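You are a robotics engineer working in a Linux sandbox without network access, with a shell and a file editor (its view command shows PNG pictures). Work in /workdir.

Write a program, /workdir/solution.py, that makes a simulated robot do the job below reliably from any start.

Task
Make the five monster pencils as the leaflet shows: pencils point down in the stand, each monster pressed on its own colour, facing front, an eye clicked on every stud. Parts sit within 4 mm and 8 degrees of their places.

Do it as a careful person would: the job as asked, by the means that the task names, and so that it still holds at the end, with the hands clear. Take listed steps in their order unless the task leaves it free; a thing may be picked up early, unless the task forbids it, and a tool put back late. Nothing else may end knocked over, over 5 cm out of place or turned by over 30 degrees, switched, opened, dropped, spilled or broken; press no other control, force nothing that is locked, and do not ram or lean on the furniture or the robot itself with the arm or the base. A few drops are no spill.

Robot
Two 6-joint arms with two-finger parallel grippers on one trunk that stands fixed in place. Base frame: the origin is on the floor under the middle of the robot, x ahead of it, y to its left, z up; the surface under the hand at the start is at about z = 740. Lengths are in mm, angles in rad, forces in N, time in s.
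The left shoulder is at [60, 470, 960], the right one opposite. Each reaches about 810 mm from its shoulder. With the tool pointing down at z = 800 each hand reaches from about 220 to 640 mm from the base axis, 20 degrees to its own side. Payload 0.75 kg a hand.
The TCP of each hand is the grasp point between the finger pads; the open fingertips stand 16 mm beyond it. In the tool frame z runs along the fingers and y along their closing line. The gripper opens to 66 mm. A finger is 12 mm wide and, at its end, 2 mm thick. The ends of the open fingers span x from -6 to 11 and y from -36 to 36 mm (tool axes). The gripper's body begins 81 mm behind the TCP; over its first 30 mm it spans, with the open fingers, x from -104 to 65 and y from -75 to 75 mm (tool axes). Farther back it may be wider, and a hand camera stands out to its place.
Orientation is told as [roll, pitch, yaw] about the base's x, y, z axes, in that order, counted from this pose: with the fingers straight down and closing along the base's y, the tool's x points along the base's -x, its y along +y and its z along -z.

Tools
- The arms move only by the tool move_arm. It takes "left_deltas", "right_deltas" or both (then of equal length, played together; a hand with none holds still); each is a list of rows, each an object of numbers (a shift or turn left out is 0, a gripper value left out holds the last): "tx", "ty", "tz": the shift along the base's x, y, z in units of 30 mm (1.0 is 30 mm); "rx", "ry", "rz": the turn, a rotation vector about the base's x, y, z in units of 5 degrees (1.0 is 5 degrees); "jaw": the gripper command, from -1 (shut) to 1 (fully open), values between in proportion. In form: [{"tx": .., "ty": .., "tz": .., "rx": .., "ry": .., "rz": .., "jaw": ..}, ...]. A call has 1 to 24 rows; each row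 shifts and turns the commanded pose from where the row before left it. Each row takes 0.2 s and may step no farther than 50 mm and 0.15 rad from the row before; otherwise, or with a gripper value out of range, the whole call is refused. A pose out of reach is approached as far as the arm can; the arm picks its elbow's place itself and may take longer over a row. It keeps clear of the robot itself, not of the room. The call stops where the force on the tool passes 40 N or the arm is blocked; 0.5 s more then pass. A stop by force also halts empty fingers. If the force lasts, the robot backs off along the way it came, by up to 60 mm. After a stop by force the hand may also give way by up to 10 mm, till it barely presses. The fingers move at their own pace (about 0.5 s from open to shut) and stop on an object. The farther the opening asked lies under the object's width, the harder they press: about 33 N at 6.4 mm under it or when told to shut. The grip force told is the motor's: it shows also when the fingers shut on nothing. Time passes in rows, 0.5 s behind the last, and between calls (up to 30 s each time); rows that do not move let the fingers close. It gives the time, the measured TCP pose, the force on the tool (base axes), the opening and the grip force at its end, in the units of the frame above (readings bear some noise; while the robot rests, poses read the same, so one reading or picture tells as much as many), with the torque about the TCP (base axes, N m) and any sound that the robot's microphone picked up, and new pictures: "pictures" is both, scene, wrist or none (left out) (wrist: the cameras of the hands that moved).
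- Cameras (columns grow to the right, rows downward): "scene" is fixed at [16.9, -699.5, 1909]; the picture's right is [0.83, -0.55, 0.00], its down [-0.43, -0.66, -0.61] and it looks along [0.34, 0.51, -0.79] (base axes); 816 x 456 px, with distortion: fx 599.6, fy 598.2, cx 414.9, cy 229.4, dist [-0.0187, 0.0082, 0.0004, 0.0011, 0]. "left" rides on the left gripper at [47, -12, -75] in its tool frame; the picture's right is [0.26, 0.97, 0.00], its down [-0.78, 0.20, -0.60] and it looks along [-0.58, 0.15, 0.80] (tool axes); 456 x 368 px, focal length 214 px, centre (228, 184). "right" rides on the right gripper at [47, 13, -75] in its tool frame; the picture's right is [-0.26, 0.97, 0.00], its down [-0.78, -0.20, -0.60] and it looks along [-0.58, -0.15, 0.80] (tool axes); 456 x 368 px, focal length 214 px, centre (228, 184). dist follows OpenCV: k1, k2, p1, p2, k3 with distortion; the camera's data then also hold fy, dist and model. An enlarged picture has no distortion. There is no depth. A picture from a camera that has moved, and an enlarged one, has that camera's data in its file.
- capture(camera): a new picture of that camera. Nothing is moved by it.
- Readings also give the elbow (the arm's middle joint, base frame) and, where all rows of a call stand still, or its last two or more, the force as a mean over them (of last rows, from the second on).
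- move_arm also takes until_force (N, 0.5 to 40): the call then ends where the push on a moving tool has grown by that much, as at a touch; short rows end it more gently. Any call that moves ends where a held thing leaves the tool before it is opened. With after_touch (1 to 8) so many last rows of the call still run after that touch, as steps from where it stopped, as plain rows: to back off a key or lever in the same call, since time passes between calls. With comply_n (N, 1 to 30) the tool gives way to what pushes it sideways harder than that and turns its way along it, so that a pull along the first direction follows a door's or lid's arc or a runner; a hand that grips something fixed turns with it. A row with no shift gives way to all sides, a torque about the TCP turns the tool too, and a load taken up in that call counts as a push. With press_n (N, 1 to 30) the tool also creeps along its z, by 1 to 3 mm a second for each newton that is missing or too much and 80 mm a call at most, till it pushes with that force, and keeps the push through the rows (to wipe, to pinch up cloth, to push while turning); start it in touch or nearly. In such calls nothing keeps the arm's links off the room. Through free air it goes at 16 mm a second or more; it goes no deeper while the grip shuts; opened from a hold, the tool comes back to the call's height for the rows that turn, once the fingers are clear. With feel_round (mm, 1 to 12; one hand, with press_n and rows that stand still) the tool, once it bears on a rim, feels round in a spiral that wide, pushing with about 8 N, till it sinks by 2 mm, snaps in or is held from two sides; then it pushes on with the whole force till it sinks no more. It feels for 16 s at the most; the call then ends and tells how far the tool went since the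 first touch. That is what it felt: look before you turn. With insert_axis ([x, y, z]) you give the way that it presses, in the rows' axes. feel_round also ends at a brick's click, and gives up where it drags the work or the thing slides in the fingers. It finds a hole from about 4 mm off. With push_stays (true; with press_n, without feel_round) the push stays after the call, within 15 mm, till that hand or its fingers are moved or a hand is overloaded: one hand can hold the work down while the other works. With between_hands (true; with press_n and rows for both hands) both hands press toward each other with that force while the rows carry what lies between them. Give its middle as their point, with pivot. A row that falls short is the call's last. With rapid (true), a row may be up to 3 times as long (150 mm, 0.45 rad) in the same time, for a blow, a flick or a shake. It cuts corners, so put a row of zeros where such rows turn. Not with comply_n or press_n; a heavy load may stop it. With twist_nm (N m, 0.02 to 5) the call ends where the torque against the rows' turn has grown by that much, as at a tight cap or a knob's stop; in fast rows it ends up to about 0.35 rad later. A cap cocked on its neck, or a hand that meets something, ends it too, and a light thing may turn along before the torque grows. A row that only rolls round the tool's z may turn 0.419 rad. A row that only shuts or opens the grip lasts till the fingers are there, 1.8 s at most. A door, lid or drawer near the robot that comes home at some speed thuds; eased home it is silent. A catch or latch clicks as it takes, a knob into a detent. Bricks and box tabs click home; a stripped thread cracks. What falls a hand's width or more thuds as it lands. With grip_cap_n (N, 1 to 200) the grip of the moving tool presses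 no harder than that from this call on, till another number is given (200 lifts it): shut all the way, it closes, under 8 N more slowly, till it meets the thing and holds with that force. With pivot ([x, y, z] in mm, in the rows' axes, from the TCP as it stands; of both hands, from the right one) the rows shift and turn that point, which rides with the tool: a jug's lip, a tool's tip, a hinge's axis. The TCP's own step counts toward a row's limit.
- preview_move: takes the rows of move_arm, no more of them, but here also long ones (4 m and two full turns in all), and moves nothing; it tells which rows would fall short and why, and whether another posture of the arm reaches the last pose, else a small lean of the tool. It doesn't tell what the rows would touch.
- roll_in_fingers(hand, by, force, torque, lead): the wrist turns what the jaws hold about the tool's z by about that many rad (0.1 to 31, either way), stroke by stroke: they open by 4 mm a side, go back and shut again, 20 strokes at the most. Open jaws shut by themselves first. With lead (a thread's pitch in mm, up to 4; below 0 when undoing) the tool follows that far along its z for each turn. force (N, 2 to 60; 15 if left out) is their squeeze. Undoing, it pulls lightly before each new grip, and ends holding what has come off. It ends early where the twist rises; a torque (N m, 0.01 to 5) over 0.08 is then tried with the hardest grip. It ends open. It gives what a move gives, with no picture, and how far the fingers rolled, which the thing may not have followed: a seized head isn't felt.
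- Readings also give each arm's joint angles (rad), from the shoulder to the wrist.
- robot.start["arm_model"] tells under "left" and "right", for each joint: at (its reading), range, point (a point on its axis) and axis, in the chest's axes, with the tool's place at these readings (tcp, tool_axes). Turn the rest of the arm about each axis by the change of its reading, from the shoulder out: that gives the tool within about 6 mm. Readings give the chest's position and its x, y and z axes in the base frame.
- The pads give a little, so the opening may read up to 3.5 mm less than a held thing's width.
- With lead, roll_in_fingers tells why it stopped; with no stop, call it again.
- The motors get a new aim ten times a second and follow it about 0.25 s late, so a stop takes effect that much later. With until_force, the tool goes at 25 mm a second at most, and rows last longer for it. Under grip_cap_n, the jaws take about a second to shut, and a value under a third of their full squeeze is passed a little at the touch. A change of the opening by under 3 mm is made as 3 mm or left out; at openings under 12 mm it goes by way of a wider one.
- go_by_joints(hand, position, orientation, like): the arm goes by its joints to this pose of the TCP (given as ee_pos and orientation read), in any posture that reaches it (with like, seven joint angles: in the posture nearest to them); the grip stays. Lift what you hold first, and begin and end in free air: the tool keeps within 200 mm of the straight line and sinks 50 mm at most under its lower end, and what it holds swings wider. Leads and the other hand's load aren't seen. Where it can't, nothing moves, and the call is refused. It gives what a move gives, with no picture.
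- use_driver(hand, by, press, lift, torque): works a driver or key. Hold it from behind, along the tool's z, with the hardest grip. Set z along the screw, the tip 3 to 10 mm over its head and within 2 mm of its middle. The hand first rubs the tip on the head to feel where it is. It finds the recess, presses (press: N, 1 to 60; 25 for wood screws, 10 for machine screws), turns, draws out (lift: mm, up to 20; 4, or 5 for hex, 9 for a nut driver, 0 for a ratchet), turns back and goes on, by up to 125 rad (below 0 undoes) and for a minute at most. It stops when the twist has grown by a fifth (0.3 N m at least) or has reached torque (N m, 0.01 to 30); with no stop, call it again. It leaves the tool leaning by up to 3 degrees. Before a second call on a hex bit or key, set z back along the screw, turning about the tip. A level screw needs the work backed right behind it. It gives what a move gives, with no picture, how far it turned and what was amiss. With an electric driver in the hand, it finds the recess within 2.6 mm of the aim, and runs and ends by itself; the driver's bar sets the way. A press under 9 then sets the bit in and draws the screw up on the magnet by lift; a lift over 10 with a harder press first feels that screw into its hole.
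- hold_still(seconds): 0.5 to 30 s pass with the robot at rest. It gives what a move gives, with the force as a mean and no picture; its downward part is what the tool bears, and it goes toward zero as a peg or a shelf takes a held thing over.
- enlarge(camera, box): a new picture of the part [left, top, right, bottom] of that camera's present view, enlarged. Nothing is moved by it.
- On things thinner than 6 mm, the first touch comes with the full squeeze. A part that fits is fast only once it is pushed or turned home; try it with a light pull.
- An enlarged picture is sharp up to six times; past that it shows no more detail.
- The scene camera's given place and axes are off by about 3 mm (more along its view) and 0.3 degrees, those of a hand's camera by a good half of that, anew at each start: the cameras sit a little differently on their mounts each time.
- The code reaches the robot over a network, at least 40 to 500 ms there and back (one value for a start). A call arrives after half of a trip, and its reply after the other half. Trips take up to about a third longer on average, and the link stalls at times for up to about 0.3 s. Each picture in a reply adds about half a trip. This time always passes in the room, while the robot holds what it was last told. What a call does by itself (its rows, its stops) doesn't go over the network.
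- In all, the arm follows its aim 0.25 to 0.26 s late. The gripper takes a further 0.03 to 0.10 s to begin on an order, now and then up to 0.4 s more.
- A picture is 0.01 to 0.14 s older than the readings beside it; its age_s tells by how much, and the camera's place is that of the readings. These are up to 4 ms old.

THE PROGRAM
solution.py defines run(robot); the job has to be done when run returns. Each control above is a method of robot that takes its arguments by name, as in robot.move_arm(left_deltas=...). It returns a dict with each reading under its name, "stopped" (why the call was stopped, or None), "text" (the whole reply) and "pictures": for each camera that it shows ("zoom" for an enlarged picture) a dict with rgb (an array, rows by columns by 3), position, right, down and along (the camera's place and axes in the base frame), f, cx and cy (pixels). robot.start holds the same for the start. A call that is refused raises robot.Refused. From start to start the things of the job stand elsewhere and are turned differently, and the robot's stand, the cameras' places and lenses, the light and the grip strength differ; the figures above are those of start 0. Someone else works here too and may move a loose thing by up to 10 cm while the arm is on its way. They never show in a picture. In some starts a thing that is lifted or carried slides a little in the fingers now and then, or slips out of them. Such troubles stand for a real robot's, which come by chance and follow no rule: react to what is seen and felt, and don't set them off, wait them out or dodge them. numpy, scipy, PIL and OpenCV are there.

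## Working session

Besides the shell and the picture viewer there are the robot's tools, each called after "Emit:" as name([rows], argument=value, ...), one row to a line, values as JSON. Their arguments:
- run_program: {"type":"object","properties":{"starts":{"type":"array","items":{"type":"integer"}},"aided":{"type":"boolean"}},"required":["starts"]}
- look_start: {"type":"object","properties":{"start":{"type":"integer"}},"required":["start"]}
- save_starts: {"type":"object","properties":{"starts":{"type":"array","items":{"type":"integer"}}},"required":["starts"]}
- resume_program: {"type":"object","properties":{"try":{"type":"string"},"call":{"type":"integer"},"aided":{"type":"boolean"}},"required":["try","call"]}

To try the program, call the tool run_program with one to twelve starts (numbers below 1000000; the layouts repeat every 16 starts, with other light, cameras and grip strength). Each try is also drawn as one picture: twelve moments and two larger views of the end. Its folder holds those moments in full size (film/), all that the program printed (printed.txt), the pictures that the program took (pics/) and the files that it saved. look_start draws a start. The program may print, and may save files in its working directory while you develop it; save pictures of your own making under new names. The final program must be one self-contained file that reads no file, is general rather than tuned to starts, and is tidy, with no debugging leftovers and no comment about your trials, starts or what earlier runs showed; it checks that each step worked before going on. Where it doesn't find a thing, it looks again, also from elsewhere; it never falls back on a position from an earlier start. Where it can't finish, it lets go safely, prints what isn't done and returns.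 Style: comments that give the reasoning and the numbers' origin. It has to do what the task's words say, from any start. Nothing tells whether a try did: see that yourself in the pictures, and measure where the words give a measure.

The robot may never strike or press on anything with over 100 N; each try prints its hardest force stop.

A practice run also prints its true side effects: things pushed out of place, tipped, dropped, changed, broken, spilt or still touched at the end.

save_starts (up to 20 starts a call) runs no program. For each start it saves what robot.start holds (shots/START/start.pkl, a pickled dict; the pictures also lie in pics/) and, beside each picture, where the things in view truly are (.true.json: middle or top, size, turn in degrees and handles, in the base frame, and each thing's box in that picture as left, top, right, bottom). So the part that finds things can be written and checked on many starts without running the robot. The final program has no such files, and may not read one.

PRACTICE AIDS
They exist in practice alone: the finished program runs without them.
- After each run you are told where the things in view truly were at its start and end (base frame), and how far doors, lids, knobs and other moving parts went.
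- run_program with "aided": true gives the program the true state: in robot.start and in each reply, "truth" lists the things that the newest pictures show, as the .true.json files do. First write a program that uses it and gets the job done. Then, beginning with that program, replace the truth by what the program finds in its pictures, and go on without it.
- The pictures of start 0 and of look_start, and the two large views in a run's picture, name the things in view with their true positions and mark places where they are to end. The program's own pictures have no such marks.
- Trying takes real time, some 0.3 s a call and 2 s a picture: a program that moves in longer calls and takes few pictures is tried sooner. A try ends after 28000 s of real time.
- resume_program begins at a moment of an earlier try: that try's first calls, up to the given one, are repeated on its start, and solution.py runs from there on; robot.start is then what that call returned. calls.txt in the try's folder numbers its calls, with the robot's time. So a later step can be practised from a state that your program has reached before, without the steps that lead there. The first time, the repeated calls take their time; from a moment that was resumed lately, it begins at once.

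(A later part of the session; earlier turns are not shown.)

```bash
cd /workdir; wc src/*.py; cat src/k_job.py
```

```text
   107    478   3363 src/a_geo.py
   506   3464  26112 src/b_arm.py
   107    755   5954 src/c_cal.py
   175   1097   8912 src/d_see.py
   110    889   6443 src/e_find.py
   178   1364  10114 src/f_close.py
    83    470   3570 src/g_world.py
   154   1232   8346 src/h_plan.py
   128    878   6633 src/i_survey.py
   275   2025  15618 src/j_look.py
   400   2590  20202 src/k_job.py
    94    496   4147 src/l_run.py
    33    326   2448 src/s_dev.py
    10     47    467 src/t_1.py
    17    116    945 src/t_10.py
    33    316   2197 src/t_2.py
    17    141   1198 src/t_3.py
     9     73    573 src/t_4.py
    46    352   2937 src/t_5.py
    18    150   1497 src/t_6.py
    24    194   1481 src/t_7.py
    14     80    724 src/t_8.py
    46    316   2666 src/t_9.py
    17    163   1074 src/t_cal.py
    13    153   1067 src/t_close.py
  2614  18165 138688 total
# ---------------------------------------------------------------- taking and putting down

WIDTHS = {'pencil': (3, 10), 'monster': (24, 52), 'eye': (13, 23)}      # the opening on each, least and most


def check_hold(arm):
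    least, most = WIDTHS[arm.held.kind]
    if not least < arm.gap < most:
        raise Missing('the %s is not in the %s hand' % (arm.lose(), arm.name))


def has_slid(arm):
    """Whether the held part sits otherwise than when it was gripped.

    Should this keep happening, the light is the likelier cause; then the touch has to tell.
    """
    check_hold(arm)
    _, alike, unmoved = Imprint(arm, arm.imprint.centre, arm.held.kind).since(arm.imprint)
    return unmoved < max(0.8 * alike, 0.18) and arm.rig.failures < 4


def grasp(arm, part, grip):
    """Come at a part from above, measure it with this hand's camera and grip it."""
    p, R = grip.pose(part.place, part.axes)
    out, part.known = way_out(R), False
    arm.rig.other(arm).park()
    if arm.gap < OPEN - 4:
        arm.fingers(OPEN)
    if part.kind == 'pencil':
        arm.travel(arm.joints(p + LIFT * UP, R), hold=2)
        inspect_pencil(arm.rig.kept(arm.view(arm.picture())), part, part.axes[:, 1])  #dev
        #final inspect_pencil(arm.view(arm.picture()), part, part.axes[:, 1])
    elif part.kind == 'eye':
        part.move(sight_twice(arm, p + 36 * out, R, part.place, sight_ball, 12), part.axes)
    elif part.fallen():     # the wide open fingers find it
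        arm.travel(arm.joints(p + LIFT * out, R), hold=1)
    else:
        top = sight_twice(arm, p + LIFT * out, R, part.place + FLANGE * UP,
                          lambda view, guess, reach: sight_crown(view, part, guess, reach)[0], 12)
        part.move(top - FLANGE * UP, part.axes)
    p, R = grip.pose(part.place, part.axes)
    arm.slide(p + 28 * out, R, jaw=grips_for(part.kind)[2], hold=1)
    arm.settle(grip.at, part.place + 25 * out, R, (1.5, 1.5, 5, 0.04, 0.04, 0.04), 2)
    arm.slide(p + 6 * out, R, step=6, hold=1)
    arm.settle(grip.at, part.place, R, (0.6, 0.6, 1, 0.025, 0.025, 0.025), 6)
    before = part.kind != 'pencil' and Imprint(arm, arm.local(part.place), part.kind)
    was = arm.local(part.place)  #dev
    arm.fingers(0)
    shift, alike = np.zeros(3), 1.
    if before:      # the pads push it a little, or the hand
        arm.imprint = Imprint(arm, before.centre, part.kind)
        shift, alike, _ = arm.imprint.since(before)
        log('   readings say', arm.local(part.place) - was, 'picture', shift)  #dev
        if part.kind == 'eye':
            part.move(arm.where(before.centre + shift), part.axes)
    log('   gripped', part, arm.gap, was - grip.at, arm.local(part.place) - grip.at, gap_to_truth(arm.rig, part))  #dev
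    arm.hold(part)
    arm.origin, arm.rig.heard = (part.place, part.axes), ''
    if part.kind != 'eye':
        arm.grip.at[1] = 0      # the pads have centred it
    check_hold(arm)
    if part.kind == 'eye' and (norm(shift) > 3.5 or alike < 0.2):
        let_go(arm)
        raise Trouble('the eye turned as the fingers closed')


def take(arm, part, grip):
    grasp(arm, part, grip)
    start, R = part.place, arm.pose()[1]
    if part.kind == 'monster':      # it jams on its peg unless it is drawn off upright
        arm.draw(arm.grip.at, UP, 26)
    arm.slide(start + LIFT * UP - R @ arm.grip.at, R, step=8, hold=1)
    check_hold(arm)
    log('   lifted', part.place - start, gap_to_truth(arm.rig, part))  #dev


def let_go(arm, friction=None):
    """Ease off, open, and draw the hand up; by the readings while the fingers are beside the part."""
    at, part = arm.grip.at, arm.held
    if friction is not None:
        arm.relax(at, friction)
    log('   relaxed', part.place, np.degrees(heading(part.axes[:, 0])), arm.force, arm.gap, gap_to_truth(arm.rig, part))  #dev
    arm.lose()
    arm.fingers(min(arm.gap + (6 if part.kind == 'eye' else 18), OPEN))
    log('   opened', arm.where(at) - part.place, arm.gap, gap_to_truth(arm.rig, part))  #dev
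    if part.kind == 'pencil' and part.placed:
        arm.retreat(-45 * arm.pose()[1][:, 2])
        return
    out = way_out(arm.pose()[1])
    arm.draw(at, out, 12)
    arm.retreat((28 if part.kind == 'eye' else 55) * out)


def hover(arm, point, target, R, height):
    """Bring a point of the tool over a target, leaning so that the wrist can rest on the way down."""
    start = rotation(-arm.drift(point) * height) @ R
    arm.slide(target + height * UP - start @ point, start, step=8, hold=1)
    return start


def touch_down(arm, point, target, R, free, depth, most, aside):
    """Lower a point of the tool through a target, to `depth` under it or till it bears with `most` N.

    Down to `free` over the target nothing can touch, so the lag there is friction alone; it goes
    lower only once it is within `aside` of the line, and slowly. Gives that friction.
    """
    drift = arm.drift(point)
    if norm(arm.where(point) - target) > free + 18:
        hover(arm, point, target, R, free + 22)
    lags, waited = [], 0
    for _ in range(40):
        off, before = arm.where(point) - target, arm.lag(point)
        wait = free < off[2] < free + 3 and norm(off[:2]) > aside and waited < 4
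        waited += wait
        sink = 0.1 if wait else 2.5 if -10 < off[2] < free + 9 else 5
        arm.nudge(point, target, rotation(-drift * max(off[2] - sink, 0)) @ R, (aside, aside, 1, 0.025, 0.025, 0.03), sink)
        height, lag = arm.where(point)[2] - target[2], arm.lag(point)
        if free < height < off[2] - 1 or not lags and height < off[2] - 1:
            lags += [before, lag]
        log('    down', arm.where(point) - target, np.degrees(turn_between(R, arm.pose()[1])), 'lag', arm.lag(point), arm.force)  #dev
        usual = max(lags if lags and height < free + 6 else lags + [17])    # 17 is the most of any posture
        if arm.rig.clicked() or height < -depth or lag > usual + most:
            break
    return max(lags, default=0.)


def press(arm, point, target, R, friction, aside, depth):
    """Press on through a target till a snap is heard: with 26 N at most, and no deeper than `depth`."""
    for _ in range(24):
        if (arm.rig.clicked() or arm.lag(point) > friction + 26 or arm.force[2] > 32
                or arm.where(point)[2] < target[2] - depth):
            break
        if arm.held.kind == 'eye' and arm.lag(point) > friction + 12 and has_slid(arm):     # it would roll over
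            break
        arm.nudge(point, target, R, (aside, aside, 1, 0.015, 0.015, 0.015), 4)
        log('    press', arm.where(point) - target, np.degrees(turn_between(R, arm.pose()[1])), 'lag', arm.lag(point), arm.force)  #dev
    log('   CLICK' if arm.rig.clicked() else '   NO CLICK', arm.where(point) - target)  #dev


def round_about(R, far, first):
    """Where to aim in six tries: the `first` at the measured spot, four `far` to its sides, the rest at it again."""
    closing = far * unit(R[:, 1] * [1, 1, 0])
    sides = [np.cross(UP, closing), -np.cross(UP, closing), closing, -closing]
    return [np.zeros(3)] * first + sides + [np.zeros(3)] * (2 - first)


def withdraw(arm, point, friction, target, over):
    """Take a part that has not gone in back to `over` the target. It may yet click as the push eases."""
    log('   BLOCKED')  #dev
    arm.relax(point, friction)
    arm.draw(point, UP, target[2] + over - arm.where(point)[2])
    check_hold(arm)


def brings_along(arm, point, friction, monster):
    """A snap may go unheard, so try a pressed eye with a light pull: if it is fast, the monster rises too."""
    observer = face(arm.rig, monster.place, (-20, -10, 0), anyhow, [monster])
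    arm.relax(point, friction)
    before = Imprint(observer, observer.local(monster.place), 'monster')
    arm.draw(point, UP, 5)
    shift, alike, _ = Imprint(observer, before.centre, 'monster').since(before)
    risen = observer.pose()[1][2] @ shift
    log('   pull', risen, alike)  #dev
    observer.park()
    return alike > 0.25 and risen > 3


def put_down(arm, place, axes):
    """Set the held part down on the mat and let go of it."""
    part, (p, R) = arm.held, arm.grip.pose(place, axes)
    arm.rig.other(arm).park()
    arm.travel(arm.joints(p + LIFT * UP, R), hold=1)
    check_hold(arm)
    let_go(arm, touch_down(arm, arm.grip.at, place, R, 6, 8, 3, 1.5))
    part.move(place, axes)


def fetch(rig, part, placing):
    """Get a part into a hand that can place it, by way of the mat if need be. Gives the arm."""
    for _ in range(6):
        if part.kind != 'pencil' and not part.known:
            inspect_loose(rig, part)
        arm, grip, stop = choose(rig, part, placing)
        take(arm, part, grip)
        if stop is None:
            return arm
        put_down(arm, *stop)
    raise Trouble('no hand can bring the %s to its place' % part)


def fetch_turned(rig, part, place, turned, extra, solids, rise):
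    """Fetch a part that may go to its place with any of the `turned` axes, each at an extra cost.

    Gives the arm, and the axes that suit the grip it got.
    """
    placing = np.min([efforts(rig, part.kind, place, axes, solids, rise) + e for axes, e in zip(turned, extra)], 0)
    arm = fetch(rig, part, placing)
    costs = [effort(arm, arm.grip.only(None), place, axes, solids, grips_for(part.kind)[2], rise)[0] for axes in turned]
    return arm, turned[np.argmin(costs + extra)]


# ---------------------------------------------------------------- the leaflet's steps

def stand_pencil(rig, pencil):
    """Stand a pencil in its hole, turned by a multiple of 30 degrees.

    Only so does a flat side of it lie against a flat of the hole. From any other turn it would
    slowly roll there under its monster's weight, and take the monster's face along.
    """
    world, turns = rig.world, np.radians([-60, -30, 0, 30])
    rise = PENCIL_LENGTH / 2 - HOLE_DEPTH       # of a standing pencil's middle over its hole
    home = world.hole(pencil.colour) + rise * UP
    arm, axes = fetch_turned(rig, pencil, home, turn(2, turns), np.abs(turns), world.solids([pencil]), 78)
    arm.travel(arm.joints(*arm.grip.pose(home + 78 * UP, axes)), hold=1)
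    for _ in range(2):
        check_hold(arm)
        hole = sight_hole(arm, pencil)
        rig.other(arm).park()
        point, R = arm.grip.at - PENCIL_LENGTH / 2 * arm.grip.axes[:, 2], axes @ arm.grip.axes.T
        friction = touch_down(arm, point, hole, R, 3, HOLE_DEPTH - 9, 7, 1)
        log('   depth', arm.where(point) - hole)  #dev
        if arm.where(point)[2] < hole[2] - 25:      # from there it slides home by itself
            break
        withdraw(arm, point, friction, hole, 24)
    else:
        raise Trouble('the %s does not go into its hole' % pencil)
    check_hold(arm)
    pencil.placed = True
    let_go(arm, friction)
    pencil.move(home, np.eye(3))


def leaning(hole, point):
    """The lean of a pencil whose line passes a point. It rocks about a spot 25 down its hole, by up to 5 degrees."""
    swing = np.cross(UP, unit(point - hole + 25 * UP))
    return rotation(swing * 0.087 / max(norm(swing), 0.087))


def note_top(world, pencil, top):
    axes = leaning(world.hole(pencil.colour), top)
    pencil.move(top - PENCIL_LENGTH / 2 * axes[:, 2], axes)


def check_pencil(rig, pencil):
    """Its end has to show over its hole."""
    top = rig.world.pencil_top(pencil.colour)
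    seen = sight_top(face(rig, top, (-60, -50, -40), from_above, [pencil]).zoom(top, 36), pencil.colour, top, 20)
    log('   top', seen.point - top, seen.score, true(rig, 'pencil', pencil.place))  #dev
    if seen.score < 0.22:
        raise Missing('the %s is not seen in its hole' % pencil)
    note_top(rig.world, pencil, seen.at_height(top[2]))
    pencil.checked = True


def press_monster(rig, monster):
    """Press a monster on. Where no arm reaches so, it goes on turned by one flat and is set right afterward."""
    world, pencil, turns = rig.world, rig.world.pencils[monster.colour], np.radians([-30, 0, 30])
    upright, top = world.pencil_top(pencil.colour), pencil.place + PENCIL_LENGTH / 2 * pencil.axes[:, 2]
    arm, axes = fetch_turned(rig, monster, upright, world.front() @ turn(2, turns), 3 * (turns != 0),
                             world.solids([monster, pencil]), 66)
    p, R = arm.grip.pose(top + (34 - SOCKET) * UP, axes)
    log('   yaw', np.degrees(heading(axes[:, 0])))  #dev
    try:
        for aside in round_about(R, 1.7, 1):
            top = sight_twice(arm, p, R, top, lambda view, guess, reach: sight_top(view, pencil.colour, guess, reach), 18)
            note_top(world, pencil, top)
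            log('   hover', top - upright, aside, gap_to_truth(rig, monster), true(rig, 'pencil', pencil.place))  #dev
            if has_slid(arm):
                raise Trouble('the %s has slid in the fingers' % monster)
            socket = arm.grip.at + SOCKET * arm.grip.axes[:, 2]
            arm.settle(socket, top + 17 * UP, hover(arm, socket, top, R, 21), (1.5, 1.5, 5, 0.025, 0.025, 0.03), 3)
            sight_socket(arm, pencil)
            socket = arm.grip.at + SOCKET * arm.grip.axes[:, 2]
            friction = touch_down(arm, socket, top + aside, R, 3, 9, 5, 0.5)
            if arm.where(socket)[2] < top[2] - 5:
                # A leaning pencil would be wedged in its hole, so the push brings it half way upright.
                press(arm, socket, np.r_[(top + upright)[:2] / 2, top[2]] + aside, R, friction, 1.2, 38)
            if not rig.clicked() and arm.where(socket)[2] < top[2] + SOCKET + 1 and not has_slid(arm):    # home, even if the snap went unheard
                rig.heard += 'snap'
            if not rig.clicked():
                withdraw(arm, socket, friction, top, 12)
            if rig.clicked():
                break
        else:
            raise Trouble('the %s does not click onto its pencil' % monster)
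    finally:
        monster.placed = pencil.checked = rig.clicked()
    let_go(arm, friction)


def turn_front(rig, monster):
    """See that a monster sits on its pencil with all its eyes so far, and turn it till it faces front."""
    world, (grips, liking, _) = rig.world, grips_for('monster')
    for attempt in range(4):
        above = inspect_monster(rig, monster)
        for stud, eye in list(monster.eyes.items()):
            ball = sight_seated(above, monster, stud, 7)
            pupil = sight_pupil(above, ball.point + monster.axes @ PUPIL, 6); b = ball.at_height(eye.place[2]) - pupil.at_height(eye.place[2] + PUPIL[2]); log('   has eye', ball.score, pupil.score, np.degrees(heading(b)), norm(b[:2]), true(rig, 'eye', eye.place))  #dev
            if ball.score < 0.18 and sight_stud(above, monster.colour, monster.stud(stud), 5).score > 0.35:
                world.eyes.remove(monster.eyes.pop(stud))
                raise Trouble('the %s has lost an eye' % monster)
        solids = world.solids([monster, world.pencils[monster.colour]])
        # the shut fingers, too, have to pass the eyes
        shut = [effort(arm, grips, monster.place, monster.axes, solids, 34, 0) for arm in rig.arms]
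        costs = 2 * liking + shut + sum(efforts(rig, 'monster', monster.place, a, solids) for a in (monster.axes, world.front()))
        askew = wrap(heading(monster.axes[:, 0]) - heading(world.front()[:, 0]))
        if np.degrees(abs(askew)) < (4.2 + 0.8 * attempt if costs.min() < 8 else 6.5):       # the task allows 8, and the look is good to 1.5
            monster.checked = True
            return
        arm, grip = cheapest(rig, monster, costs)
        grasp(arm, monster, grip)
        beyond = np.clip(-0.7 * askew, -0.09, 0.09) * (attempt > 0)     # what is left after a turn has sprung back
        place, R = monster.place, turn(2, beyond) @ world.front() @ arm.grip.axes.T
        arm.slide(place - R @ arm.grip.at, R, step=6, hold=1)
        log('    turn', monster.place - place, np.degrees(turn_between(world.front(), monster.axes)), arm.force)  #dev
        arm.settle(arm.grip.at, place, R, (1.5, 1.5, 2, 0.03, 0.03, 0.012), 4)
        let_go(arm)
    raise Trouble('the %s does not stay facing front' % monster)


def seating(rig, monster, stud, beside):
    """The cost of each arm and grip for an eye on a stud, with eyes on the studs `beside` it.

    There the fingers open by 6 only, not by the 9 to spare that they are reckoned with.
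    """
    solids = rig.world.solids([monster, *monster.eyes.values()])
    solids += [solid(monster.stud(k) + EYE_HEIGHT * UP, radius=EYE_RADIUS - 3) for k in beside]
    return efforts(rig, 'eye', monster.stud(stud) + EYE_HEIGHT * UP, monster.axes, solids, 32)


def press_eye(rig, monster):
    """Click an eye on a bare stud, with its pupil to the front.

    Two eyes are only 4 apart, too little for a finger: the stud that is easier to get at beside
    an eye is left for last. The eye that suits it best is taken.
    """
    world, bare = rig.world, monster.bare_studs()
    if rig.failures < 2:        # each press may turn it a little
        inspect_monster(rig, monster)
    loose = {eye: taking(rig, eye) for eye in world.eyes if not eye.placed}
    if not loose:
        raise Missing('no loose eye is to be seen')
    if len(bare) == 2:
        fetching = np.minimum(np.min(list(loose.values()), 0), 4 + grips_for('eye')[1])
        bare.sort(key=lambda first: np.min(fetching + seating(rig, monster, 1 - first, [first])))
    stud, placing = bare[0], seating(rig, monster, bare[0], list(monster.eyes))
    while True:
        eye = min(loose, key=lambda eye: min(np.min(loose[eye] + placing), 4 + loose[eye].min()) + 8 * eye.doubt)
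        if eye.known:
            break
        inspect_loose(rig, eye)
        loose[eye] = taking(rig, eye)
    arm = fetch(rig, eye, placing)

    def sight(view, guess, reach):
        from_crown = monster.stud(stud) - monster.place - FLANGE * UP
        crown, angle = sight_crown(view, monster, guess - from_crown, reach)
        return sight_stud(view, monster.colour, crown.point + turn(2, angle) @ from_crown, 4)

    foot = arm.grip.at - EYE_HEIGHT * arm.grip.axes[:, 2]
    try:
        for aside in round_about(monster.axes @ arm.grip.axes.T, 1.8, 2):
            p, R = arm.grip.pose(monster.stud(stud) + (EYE_HEIGHT + 32) * UP, monster.axes)
            flange = sight_twice(arm, p, R, monster.stud(stud), sight, 16)
            monster.move(monster.place + flange - monster.stud(stud), monster.axes)
            log('   hover', stud, aside, gap_to_truth(rig, eye), gap_to_truth(rig, monster))  #dev
            if has_slid(arm):
                raise Trouble('the eye has slid in the fingers')
            R = leaning(world.hole(monster.colour), monster.place) @ R      # it clicks only if square to its stud
            friction = touch_down(arm, foot, flange + aside, R, 7, 0, 4, 0.4)
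            if arm.where(foot)[2] < flange[2] + 3:      # an eye that bears higher stands on the pin, which is 5 high
                log('   at', gap_to_truth(rig, eye), gap_to_truth(rig, monster))  #dev
                press(arm, foot, flange + aside, R, friction, 0.7, 5)
                if not rig.clicked() and brings_along(arm, foot, friction, monster):
                    press(arm, foot, flange + aside, R, friction, 0.7, 5)
                    rig.heard += 'snap'
            if not rig.clicked():
                withdraw(arm, foot, friction, flange, 14)
            if rig.clicked():
                break
        else:
            raise Trouble('the eye does not click onto the %s' % monster)
    finally:
        eye.placed = monster.checked = rig.clicked()
        if eye.placed:
            monster.eyes[stud], monster.finished = eye, False
    let_go(arm, friction)
    ball = sight_seated(arm.zoom(eye.place, 44), monster, stud, 14)
    log('   left', ball.point - eye.place, ball.score, gap_to_truth(rig, eye), true(rig, 'monster', monster.place), true(rig, 'eye', eye.place))  #dev
    monster.checked = ball.score > 0.2 and 'pop' not in rig.heard
    if monster.checked:
        monster.move(monster.place + (ball.point - monster.stud(stud)) * [1, 1, 0], monster.axes)


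def check_finished(rig, monster):
    """Pressing the eyes on may have turned it."""
    turn_front(rig, monster)
    monster.finished = True
```

```bash
cd /workdir; cat src/h_plan.py src/l_run.py src/g_world.py
```

```text
# ---------------------------------------------------------------- choosing poses

LIFT = 50.      # a monster's peg is 28 deep in it


def near(solids, point, within):
    return [s for s in solids if distance(point, [s]) < within]


def vantage(arm, points, rises, wish, hidden_by, keep_off):
    """Joint angles for a look at the first of the points that shows them all, and their cost.

    The line of sight rises by one of `rises` (degrees); `wish` puts a cost on its direction. It
    lies in the plane between the open fingers, 10 to 50 degrees off the tool's axis, which may
    be spun round it. It has to pass `hidden_by`, and the arm has to keep off `keep_off`.
    """
    side, rise, far, off, spin = combinations(np.arange(36), rises, (135, 170, 220, 290, 380),
                                              (10, 30, 50), np.arange(-120, 121, 30.))
    frame = turn(2, np.radians(10 * side)) @ turn(1, -np.radians(rise))
    sight, R = frame[:, :, 0], frame @ turn(0, np.radians(spin)) @ tool(0, 90 - off)
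    camera = points[0] - far[:, None] * sight
    p = camera - R @ arm.mount[0]
    q = arm.joints(p, R)
    cost = (arm.strain(q) + 0.12 * np.nan_to_num(np.abs(q - arm.q).sum(1)) + (far - 135) / 90
            + 0.1 * (np.abs(spin) / 90 + np.abs(off - 30) / 20) + wish(sight) + arm.rig.whim(12)[side // 3])
    order = np.flatnonzero(np.isfinite(cost))
    for point in points:
        cost[order] += 4 * ramp(arm.outlook(((point - p[order])[:, None] @ R[order])[:, 0]), 25, 0) ** 2
    order = order[np.argsort(cost[order])]
    line = points[0] + np.linspace(0.06, 1, 30)[:, None, None] * (camera[order] - points[0])
    order = order[distance(line, near(hidden_by, points[0], 380)).min(0) > 5]
    for first in range(0, len(order), 80):
        some = order[first:first + 80]
        some = some[arm.clearance(q[some], keep_off, OPEN) > 16]
        if len(some):
            return q[some[0]], cost[some[0]]
    return None, np.inf


def grips_for(kind):
    """The ways to hold a kind of part, a cost for each, and the opening to come at it with.

    The pads' middle is at x 2.5, and the fingers end at z 16.
    """
    if kind == 'pencil':        # 10 behind its middle, which is between the rack's rails
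        tilt, depth = combinations((70, 80, 90, 60), (8, 13, 15))
        R, cost = tool(0, tilt), np.abs(tilt - 70) / 40 + (depth - 8) / 5
        at = np.c_[np.full(len(R), 2.5), 0 * depth, depth] - 10 * R[:, 2]
        return Grip(at, np.swapaxes(R, 1, 2)), cost, 26.
    if kind == 'monster':       # across its width or its depth, as square as may be
        face, askew, tilt = combinations((0, 90, -90, 180), np.arange(-24, 25, 6.), (28, 34, 40, 46, 52, 60))
        R = tool(face + askew, tilt)
        cost = (askew / 24) ** 2 + 0.2 * (face % 180 > 0) + ((tilt - 38) / 20) ** 2
        return Grip(np.tile([2.5, 0, 6], (len(R), 1)), np.swapaxes(R, 1, 2)), cost, 60.
    # An eye: a pad had better miss the pupil, 3 in radius. Past a roll of 105 the camera can't see
    # under the eye. The fingers reach as far past its middle as keeps their lowest corner 2.8 over its foot.
    azimuth, tilt, roll = combinations(np.arange(-180, 180, 10.), np.arange(12, 53, 8.), np.arange(-105, 106, 15.))
    R = tool(azimuth, tilt, roll)
    past = (EYE_HEIGHT - 2.8 - np.abs(R[:, 2, :2]) @ [6, 16.5]) / -R[:, 2, 2]
    pupil = np.abs(R[:, :, 1] @ PUPIL)
    cost = 0.3 * (roll / 90) ** 2 + 0.4 * ramp(pupil, 5.5, 7) ** 2 + 6 * (pupil > 7.1) + 0.3 * ramp(past, 5, 3)
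    at, fit = np.c_[np.full(len(R), 2.5), 0 * past, 16 - np.minimum(past, 5.5)], (past > 3.2) & (pupil < 8.3)
    return Grip(at[fit], np.swapaxes(R[fit], 1, 2)), cost[fit], 28.


def effort(arm, grips, place, axes, solids, gap, rise=LIFT):
    """For each grip, the cost of holding a part at a pose and `rise` over it; infinite if it can't be.

    A nearly straight elbow and a turned forearm both make fine moves and pushes go astray.
    Fingertips may come close to the mat; from other things the hand should keep 8.
    """
    p, R = grips.pose(place, axes)
    q, above = arm.joints(p, R), arm.joints(p + rise * UP, R)
    elbow = np.minimum(q[..., 2], above[..., 2])
    awkward = 2.5 * ramp(elbow, 1.2, 0.75) ** 2 + 0.3 * (np.abs(q[..., 3]) + np.abs(q - above).sum(-1))
    cost = np.where(elbow > 0.75, arm.strain(q) + arm.strain(above) + awkward, np.inf)
    reached = np.isfinite(cost)
    room, over_mat = (arm.clearance(q[reached], some, gap) for some in (near(solids[1:], place, 250), solids[:1]))
    tight = 4 * ramp(room, 8, 0) ** 3 + ramp(over_mat, 3, -1) ** 2
    cost[reached] += np.where((room > 0.5) & (over_mat > -0.5), tight, np.inf)
    return cost


def efforts(rig, kind, place, axes, solids, rise=LIFT):
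    """The effort for each arm and each grip of a kind of part."""
    grips, _, gap = grips_for(kind)
    return np.array([effort(arm, grips, place, axes, solids, gap, rise) for arm in rig.arms])


def taking(rig, part):
    """The cost of taking a part where it is, for each arm and grip."""
    return grips_for(part.kind)[1] + efforts(rig, part.kind, part.place, part.axes, rig.world.solids([part]))


def cheapest(rig, part, costs):
    """The arm and the grip with the least cost."""
    if not np.isfinite(costs.min()):
        raise Trouble('no hand can bring the %s to its place' % part)
    side, index = np.unravel_index(np.argmin(costs + 0.5 * rig.whim(costs.shape)), costs.shape)
    grip = grips_for(part.kind)[0].only(index)
    log('  grip', part, rig.arms[side].name, 'az', np.degrees(heading(grip.axes[2])), 'tilt', np.degrees(np.arccos(-grip.axes[2, 2])), 'slant', np.degrees(grip.axes[1, 2]), 'xz', grip.axes[0, 2], 'cost', costs.min())  #dev
    return rig.arms[side], grip


def stops(world, part):
    """Poses of a part at rest on the mat (upright, but a pencil lying) with room for a hand round it.

    The mat reaches 195 in front of the stand's middle.
    """
    x, y = combinations((-95, -120, -145, -165), np.arange(-160, 161, 40))
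    spots = world.holes[2] + np.c_[x, y, 0 * x] @ world.front().T
    spots[:, 2] = world.level + {'pencil': 3.5, 'monster': -SOCKET, 'eye': EYE_HEIGHT}[part.kind]
    others = world.solids([part])[1:] + [solid(blank, radius=15) for blank in world.blanks]
    balls = part.balls()
    room = distance(spots + 10 * UP, others)
    poses = [(spot, lying(axes[:, 0]) if part.kind == 'pencil' else axes)
             for spot in spots[room > min(45, room.max() - 8)] for axes in turn(2, np.radians(np.arange(-180, 180, 30)))]
    return [(place, axes) for place, axes in poses
            if (distance(place + balls[:, :3] @ axes.T, near(others, place, 110)) > balls[:, 3] + 12).all()]


class Plan(NamedTuple):
    """What it costs to bring a part to its place; what each arm and grip costs at first; its stop on the mat."""
    cost: float
    taking: np.ndarray
    stop: tuple


def choose(rig, part, placing):
    """The arm and grip to take a part with; and a pose on the mat, if it has to change grips there.

    `placing` is the cost of doing the job with each arm and grip. A change costs 1, and is
    looked for only where the best single grip is a bad one.
    """
    world, (grips, liking, gap), first = rig.world, grips_for(part.kind), taking(rig, part)
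    useful, solids = np.isfinite(np.minimum(first, placing)).any(0), world.solids([part])

    def by_way_of(stop, solids):
        there = np.full(first.shape, np.inf)
        there[:, useful] = [effort(arm, grips.only(useful), *stop, solids, gap) for arm in rig.arms]
        return Plan(np.min(first + there) + np.min(liking + there + placing) + 1, first + there, stop)

    at_once = first + placing + (np.inf if part.fallen() else 0)      # a fallen part is stood up first
    best = Plan(at_once.min(), at_once, None)
    direct = best.cost  #dev
    if best.cost > 4:       # ranked on a bare table first, which is quicker
        for hope in sorted((by_way_of(stop, solids[:3]) for stop in stops(world, part)), key=lambda plan: plan.cost):
            if hope.cost < best.cost:
                best = min(best, by_way_of(hope.stop, solids), key=lambda plan: plan.cost)
    cost, stop = best.cost, best.stop  #dev
    log('  choose', cost, direct, stop and (stop[0], np.degrees(heading(stop[1][:, 0])).round()))  #dev
    return *cheapest(rig, part, best.taking), best.stop


# ---------------------------------------------------------------- the whole job

def undone(world):
    """What is left to do, in the leaflet's order: the step, its part and words for it."""
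    pencils, monsters = world.pencils.values(), world.monsters.values()
    return ([(check_pencil, p, 'may not stand in its hole') if p.placed else (stand_pencil, p, 'is not in the stand')
             for p in pencils if not p.checked]
            + [(turn_front, m, 'may not face front') if m.placed else (press_monster, m, 'is not on its pencil')
               for m in monsters if not m.checked]
            + [(press_eye, m, 'lacks an eye') for m in monsters for _ in m.bare_studs()]
            + [(check_finished, m, 'may not face front') for m in monsters if not m.finished])


def back_off(arm):
    """From wherever a step ended, get the hand up into free air, leaving what is already placed."""
    if arm.held and arm.held.placed:
        let_go(arm)
    elif arm.clearance(arm.q, arm.obstacles())[0] < 12:
        if not arm.held:
            arm.fingers(min(arm.gap + 6, OPEN))
        arm.draw(np.zeros(3), UP if arm.held else way_out(arm.pose()[1]), 45)


def empty(arm):
    """Put a pencil back where it lay, and anything else on the mat, well away from the stand."""
    world, part = arm.rig.world, arm.held
    if part:
        def cost(stop):
            place, axes = stop
            return (effort(arm, arm.grip.only(None), place + 3 * UP, axes, world.solids([part]), arm.gap + 12)[0]
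                    + (place - world.holes[2]) @ world.front()[:, 0] / 50)

        put_down(arm, *(arm.origin if part.kind == 'pencil' else min(stops(world, part), key=cost)))


def recover(rig, missing, part):
    """After trouble: get clear and empty the hands. If a thing is missing or the trouble recurs, look all over."""
    for action, arm in itertools.product((back_off, empty), rig.arms):
        action(arm)
    if rig.world.surveyed and (missing or rig.failures % (3 if part.placed else 2) == 0):
        survey_again(rig)


def finish(rig):
    """Leave the hands empty and drawn back, as far as that can be done."""
    for arm in rig.arms:
        for action in back_off, empty, Arm.park:
            try:
                action(arm)
            except Trouble as trouble:
                print('While finishing:', trouble)


def work(rig):
    """Take step after step, trying again after trouble.

    A part that was felt or heard to go home holds up the rest for four failed looks at the most.
    """
    troubles, unproven = [], []
    while rig.failures < 9 and len(troubles) < 40 and undone(rig.world):
        step, part, _ = task = undone(rig.world)[0]
        try:
            if rig.failures:
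                recover(rig, isinstance(troubles[-1], Missing), part)
            if not rig.world.surveyed:
                first_survey(rig)
            step, part, _ = task = undone(rig.world)[0]
            rig.tag = '%s %s' % (step.__name__[6:], part.colour); checkpoint(rig, '%d' % rig.calls); log('==', step.__name__, part, 'time', rig.time)  #dev
            if rig.failures < 4 or step not in (check_pencil, turn_front, check_finished):
                step(rig, part)
            else:
                part.checked, part.finished = True, step is check_finished
                unproven += [task] * part.finished
                log('WAIVED')  #dev
            rig.failures = 0
        except Trouble as trouble:
            print('Trouble:', trouble)
            log('TROUBLE', trouble, rig.calls)  #dev
            rig.failures += 1
            troubles.append(trouble)
            if rig.failures > 5 or len(troubles) > 12 or rig.time > 8000: break  #dev
        except Exception:  #dev
            import traceback; log(traceback.format_exc()); print('CRASH'); return  #dev
    finish(rig)
    for _, part, words in unproven + undone(rig.world):
        log('Not done: the %s %s.' % (part, words))  #dev
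        #final print('Not done: the %s %s.' % (part, words))


def run(robot):
    work(restore(robot, BLOB) if robot.start['time'] > 1 else Rig(robot, World()))  #dev
    #final work(Rig(robot, World()))


# ---------------------------------------------------------------- the things on the table

# Each kind as a rounded box in its own axes: half sizes and radius. A pencil's z runs from its
# point to its end.
BODIES = {'pencil': ((0, 0, 83.5), 4.), 'monster': ((4, 10, 9), 13.), 'eye': ((0, 0, 0), 9.5)}


class Part:
    """A pencil, monster or eye, with its origin and axes as last known."""

    def __init__(self, kind, colour, place=np.zeros(3), axes=np.eye(3)):
        self.kind, self.colour, self.place, self.axes = kind, colour, place, axes
        self.known = False      # it has had a close look since it was last moved
        self.placed, self.doubt = False, 0.
        self.checked = False    # it has been seen in its place
        self.eyes, self.finished = {}, False    # of a monster: its eyes by their studs, and seen so

    def __str__(self):
        return '%s %s' % (self.colour, self.kind)

    def move(self, place, axes):
        """Note a new pose; the eyes on a monster go along."""
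        self.place, self.axes = place, axes
        for stud, eye in self.eyes.items():
            eye.move(self.stud(stud) + EYE_HEIGHT * axes[:, 2], axes)

    def fallen(self):
        return self.kind != 'pencil' and self.axes[2, 2] < 0.7

    def stud(self, index):
        return self.place + self.axes @ studs_of(self.colour)[index]

    def bare_studs(self):
        return [k for k in range(len(studs_of(self.colour))) if k not in self.eyes]

    def solid(self):
        return solid(self.place, *BODIES[self.kind], self.axes)

    def balls(self):
        """Balls that fill it, in its own axes."""
        half, radius = BODIES[self.kind]
        centres = np.transpose(combinations(*(np.linspace(-h, h, int(np.ceil(h / radius)) + 1) for h in half)))
        return np.c_[centres, np.full(len(centres), radius)]


def lying(way):
    """Axes of a lying pencil; its x, which is ahead once it stands, points down."""
    return np.stack([-UP, np.cross(way, -UP), way], 1)


class World:
    """What is known of the table. Until it is surveyed, all up to 80 over it counts as solid."""

    def __init__(self):
        self.surveyed, self.level, self.holes = False, MAT, None
        self.pencils, self.monsters = ({c: Part(kind, c) for c in COLOURS} for kind in ('pencil', 'monster'))
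        self.eyes, self.fixtures, self.pegs = [], [], {}
        self.blanks = []        # where an eye seemed to be and none was

    def parts(self):
        return [*self.pencils.values(), *self.monsters.values(), *self.eyes]

    def hole(self, colour):
        return self.holes[list(COLOURS).index(colour)]

    def pencil_top(self, colour):
        """Where an upright pencil ends; that is also the origin of the monster on it."""
        return self.hole(colour) + (PENCIL_LENGTH - HOLE_DEPTH) * UP

    def front(self):
        """The stand's axes: x from its front to its back."""
        return turn(2, heading(self.holes[0] - self.holes[-1]) - np.pi / 2)

    def solids(self, without=()):
        """The mat, the robot's own plate (up to x 215 and z 833), the stand, and then all else."""
        mat = solid([600, 0, self.level - 500], (600, 1500, 500))
        plate = solid([-285, 0, 333], (500, 1500, 500), 4)
        if self.holes is None:
            return [mat, plate, solid([600, 0, MAT], (400, 1500, 80))]
        stand = solid(self.holes.mean(0) - STAND_HEIGHT / 2 * UP, (*STAND_HALF, STAND_HEIGHT / 2), 0, self.front())
        return [mat, plate, stand] + self.fixtures + [part.solid() for part in self.parts() if part not in without]
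```

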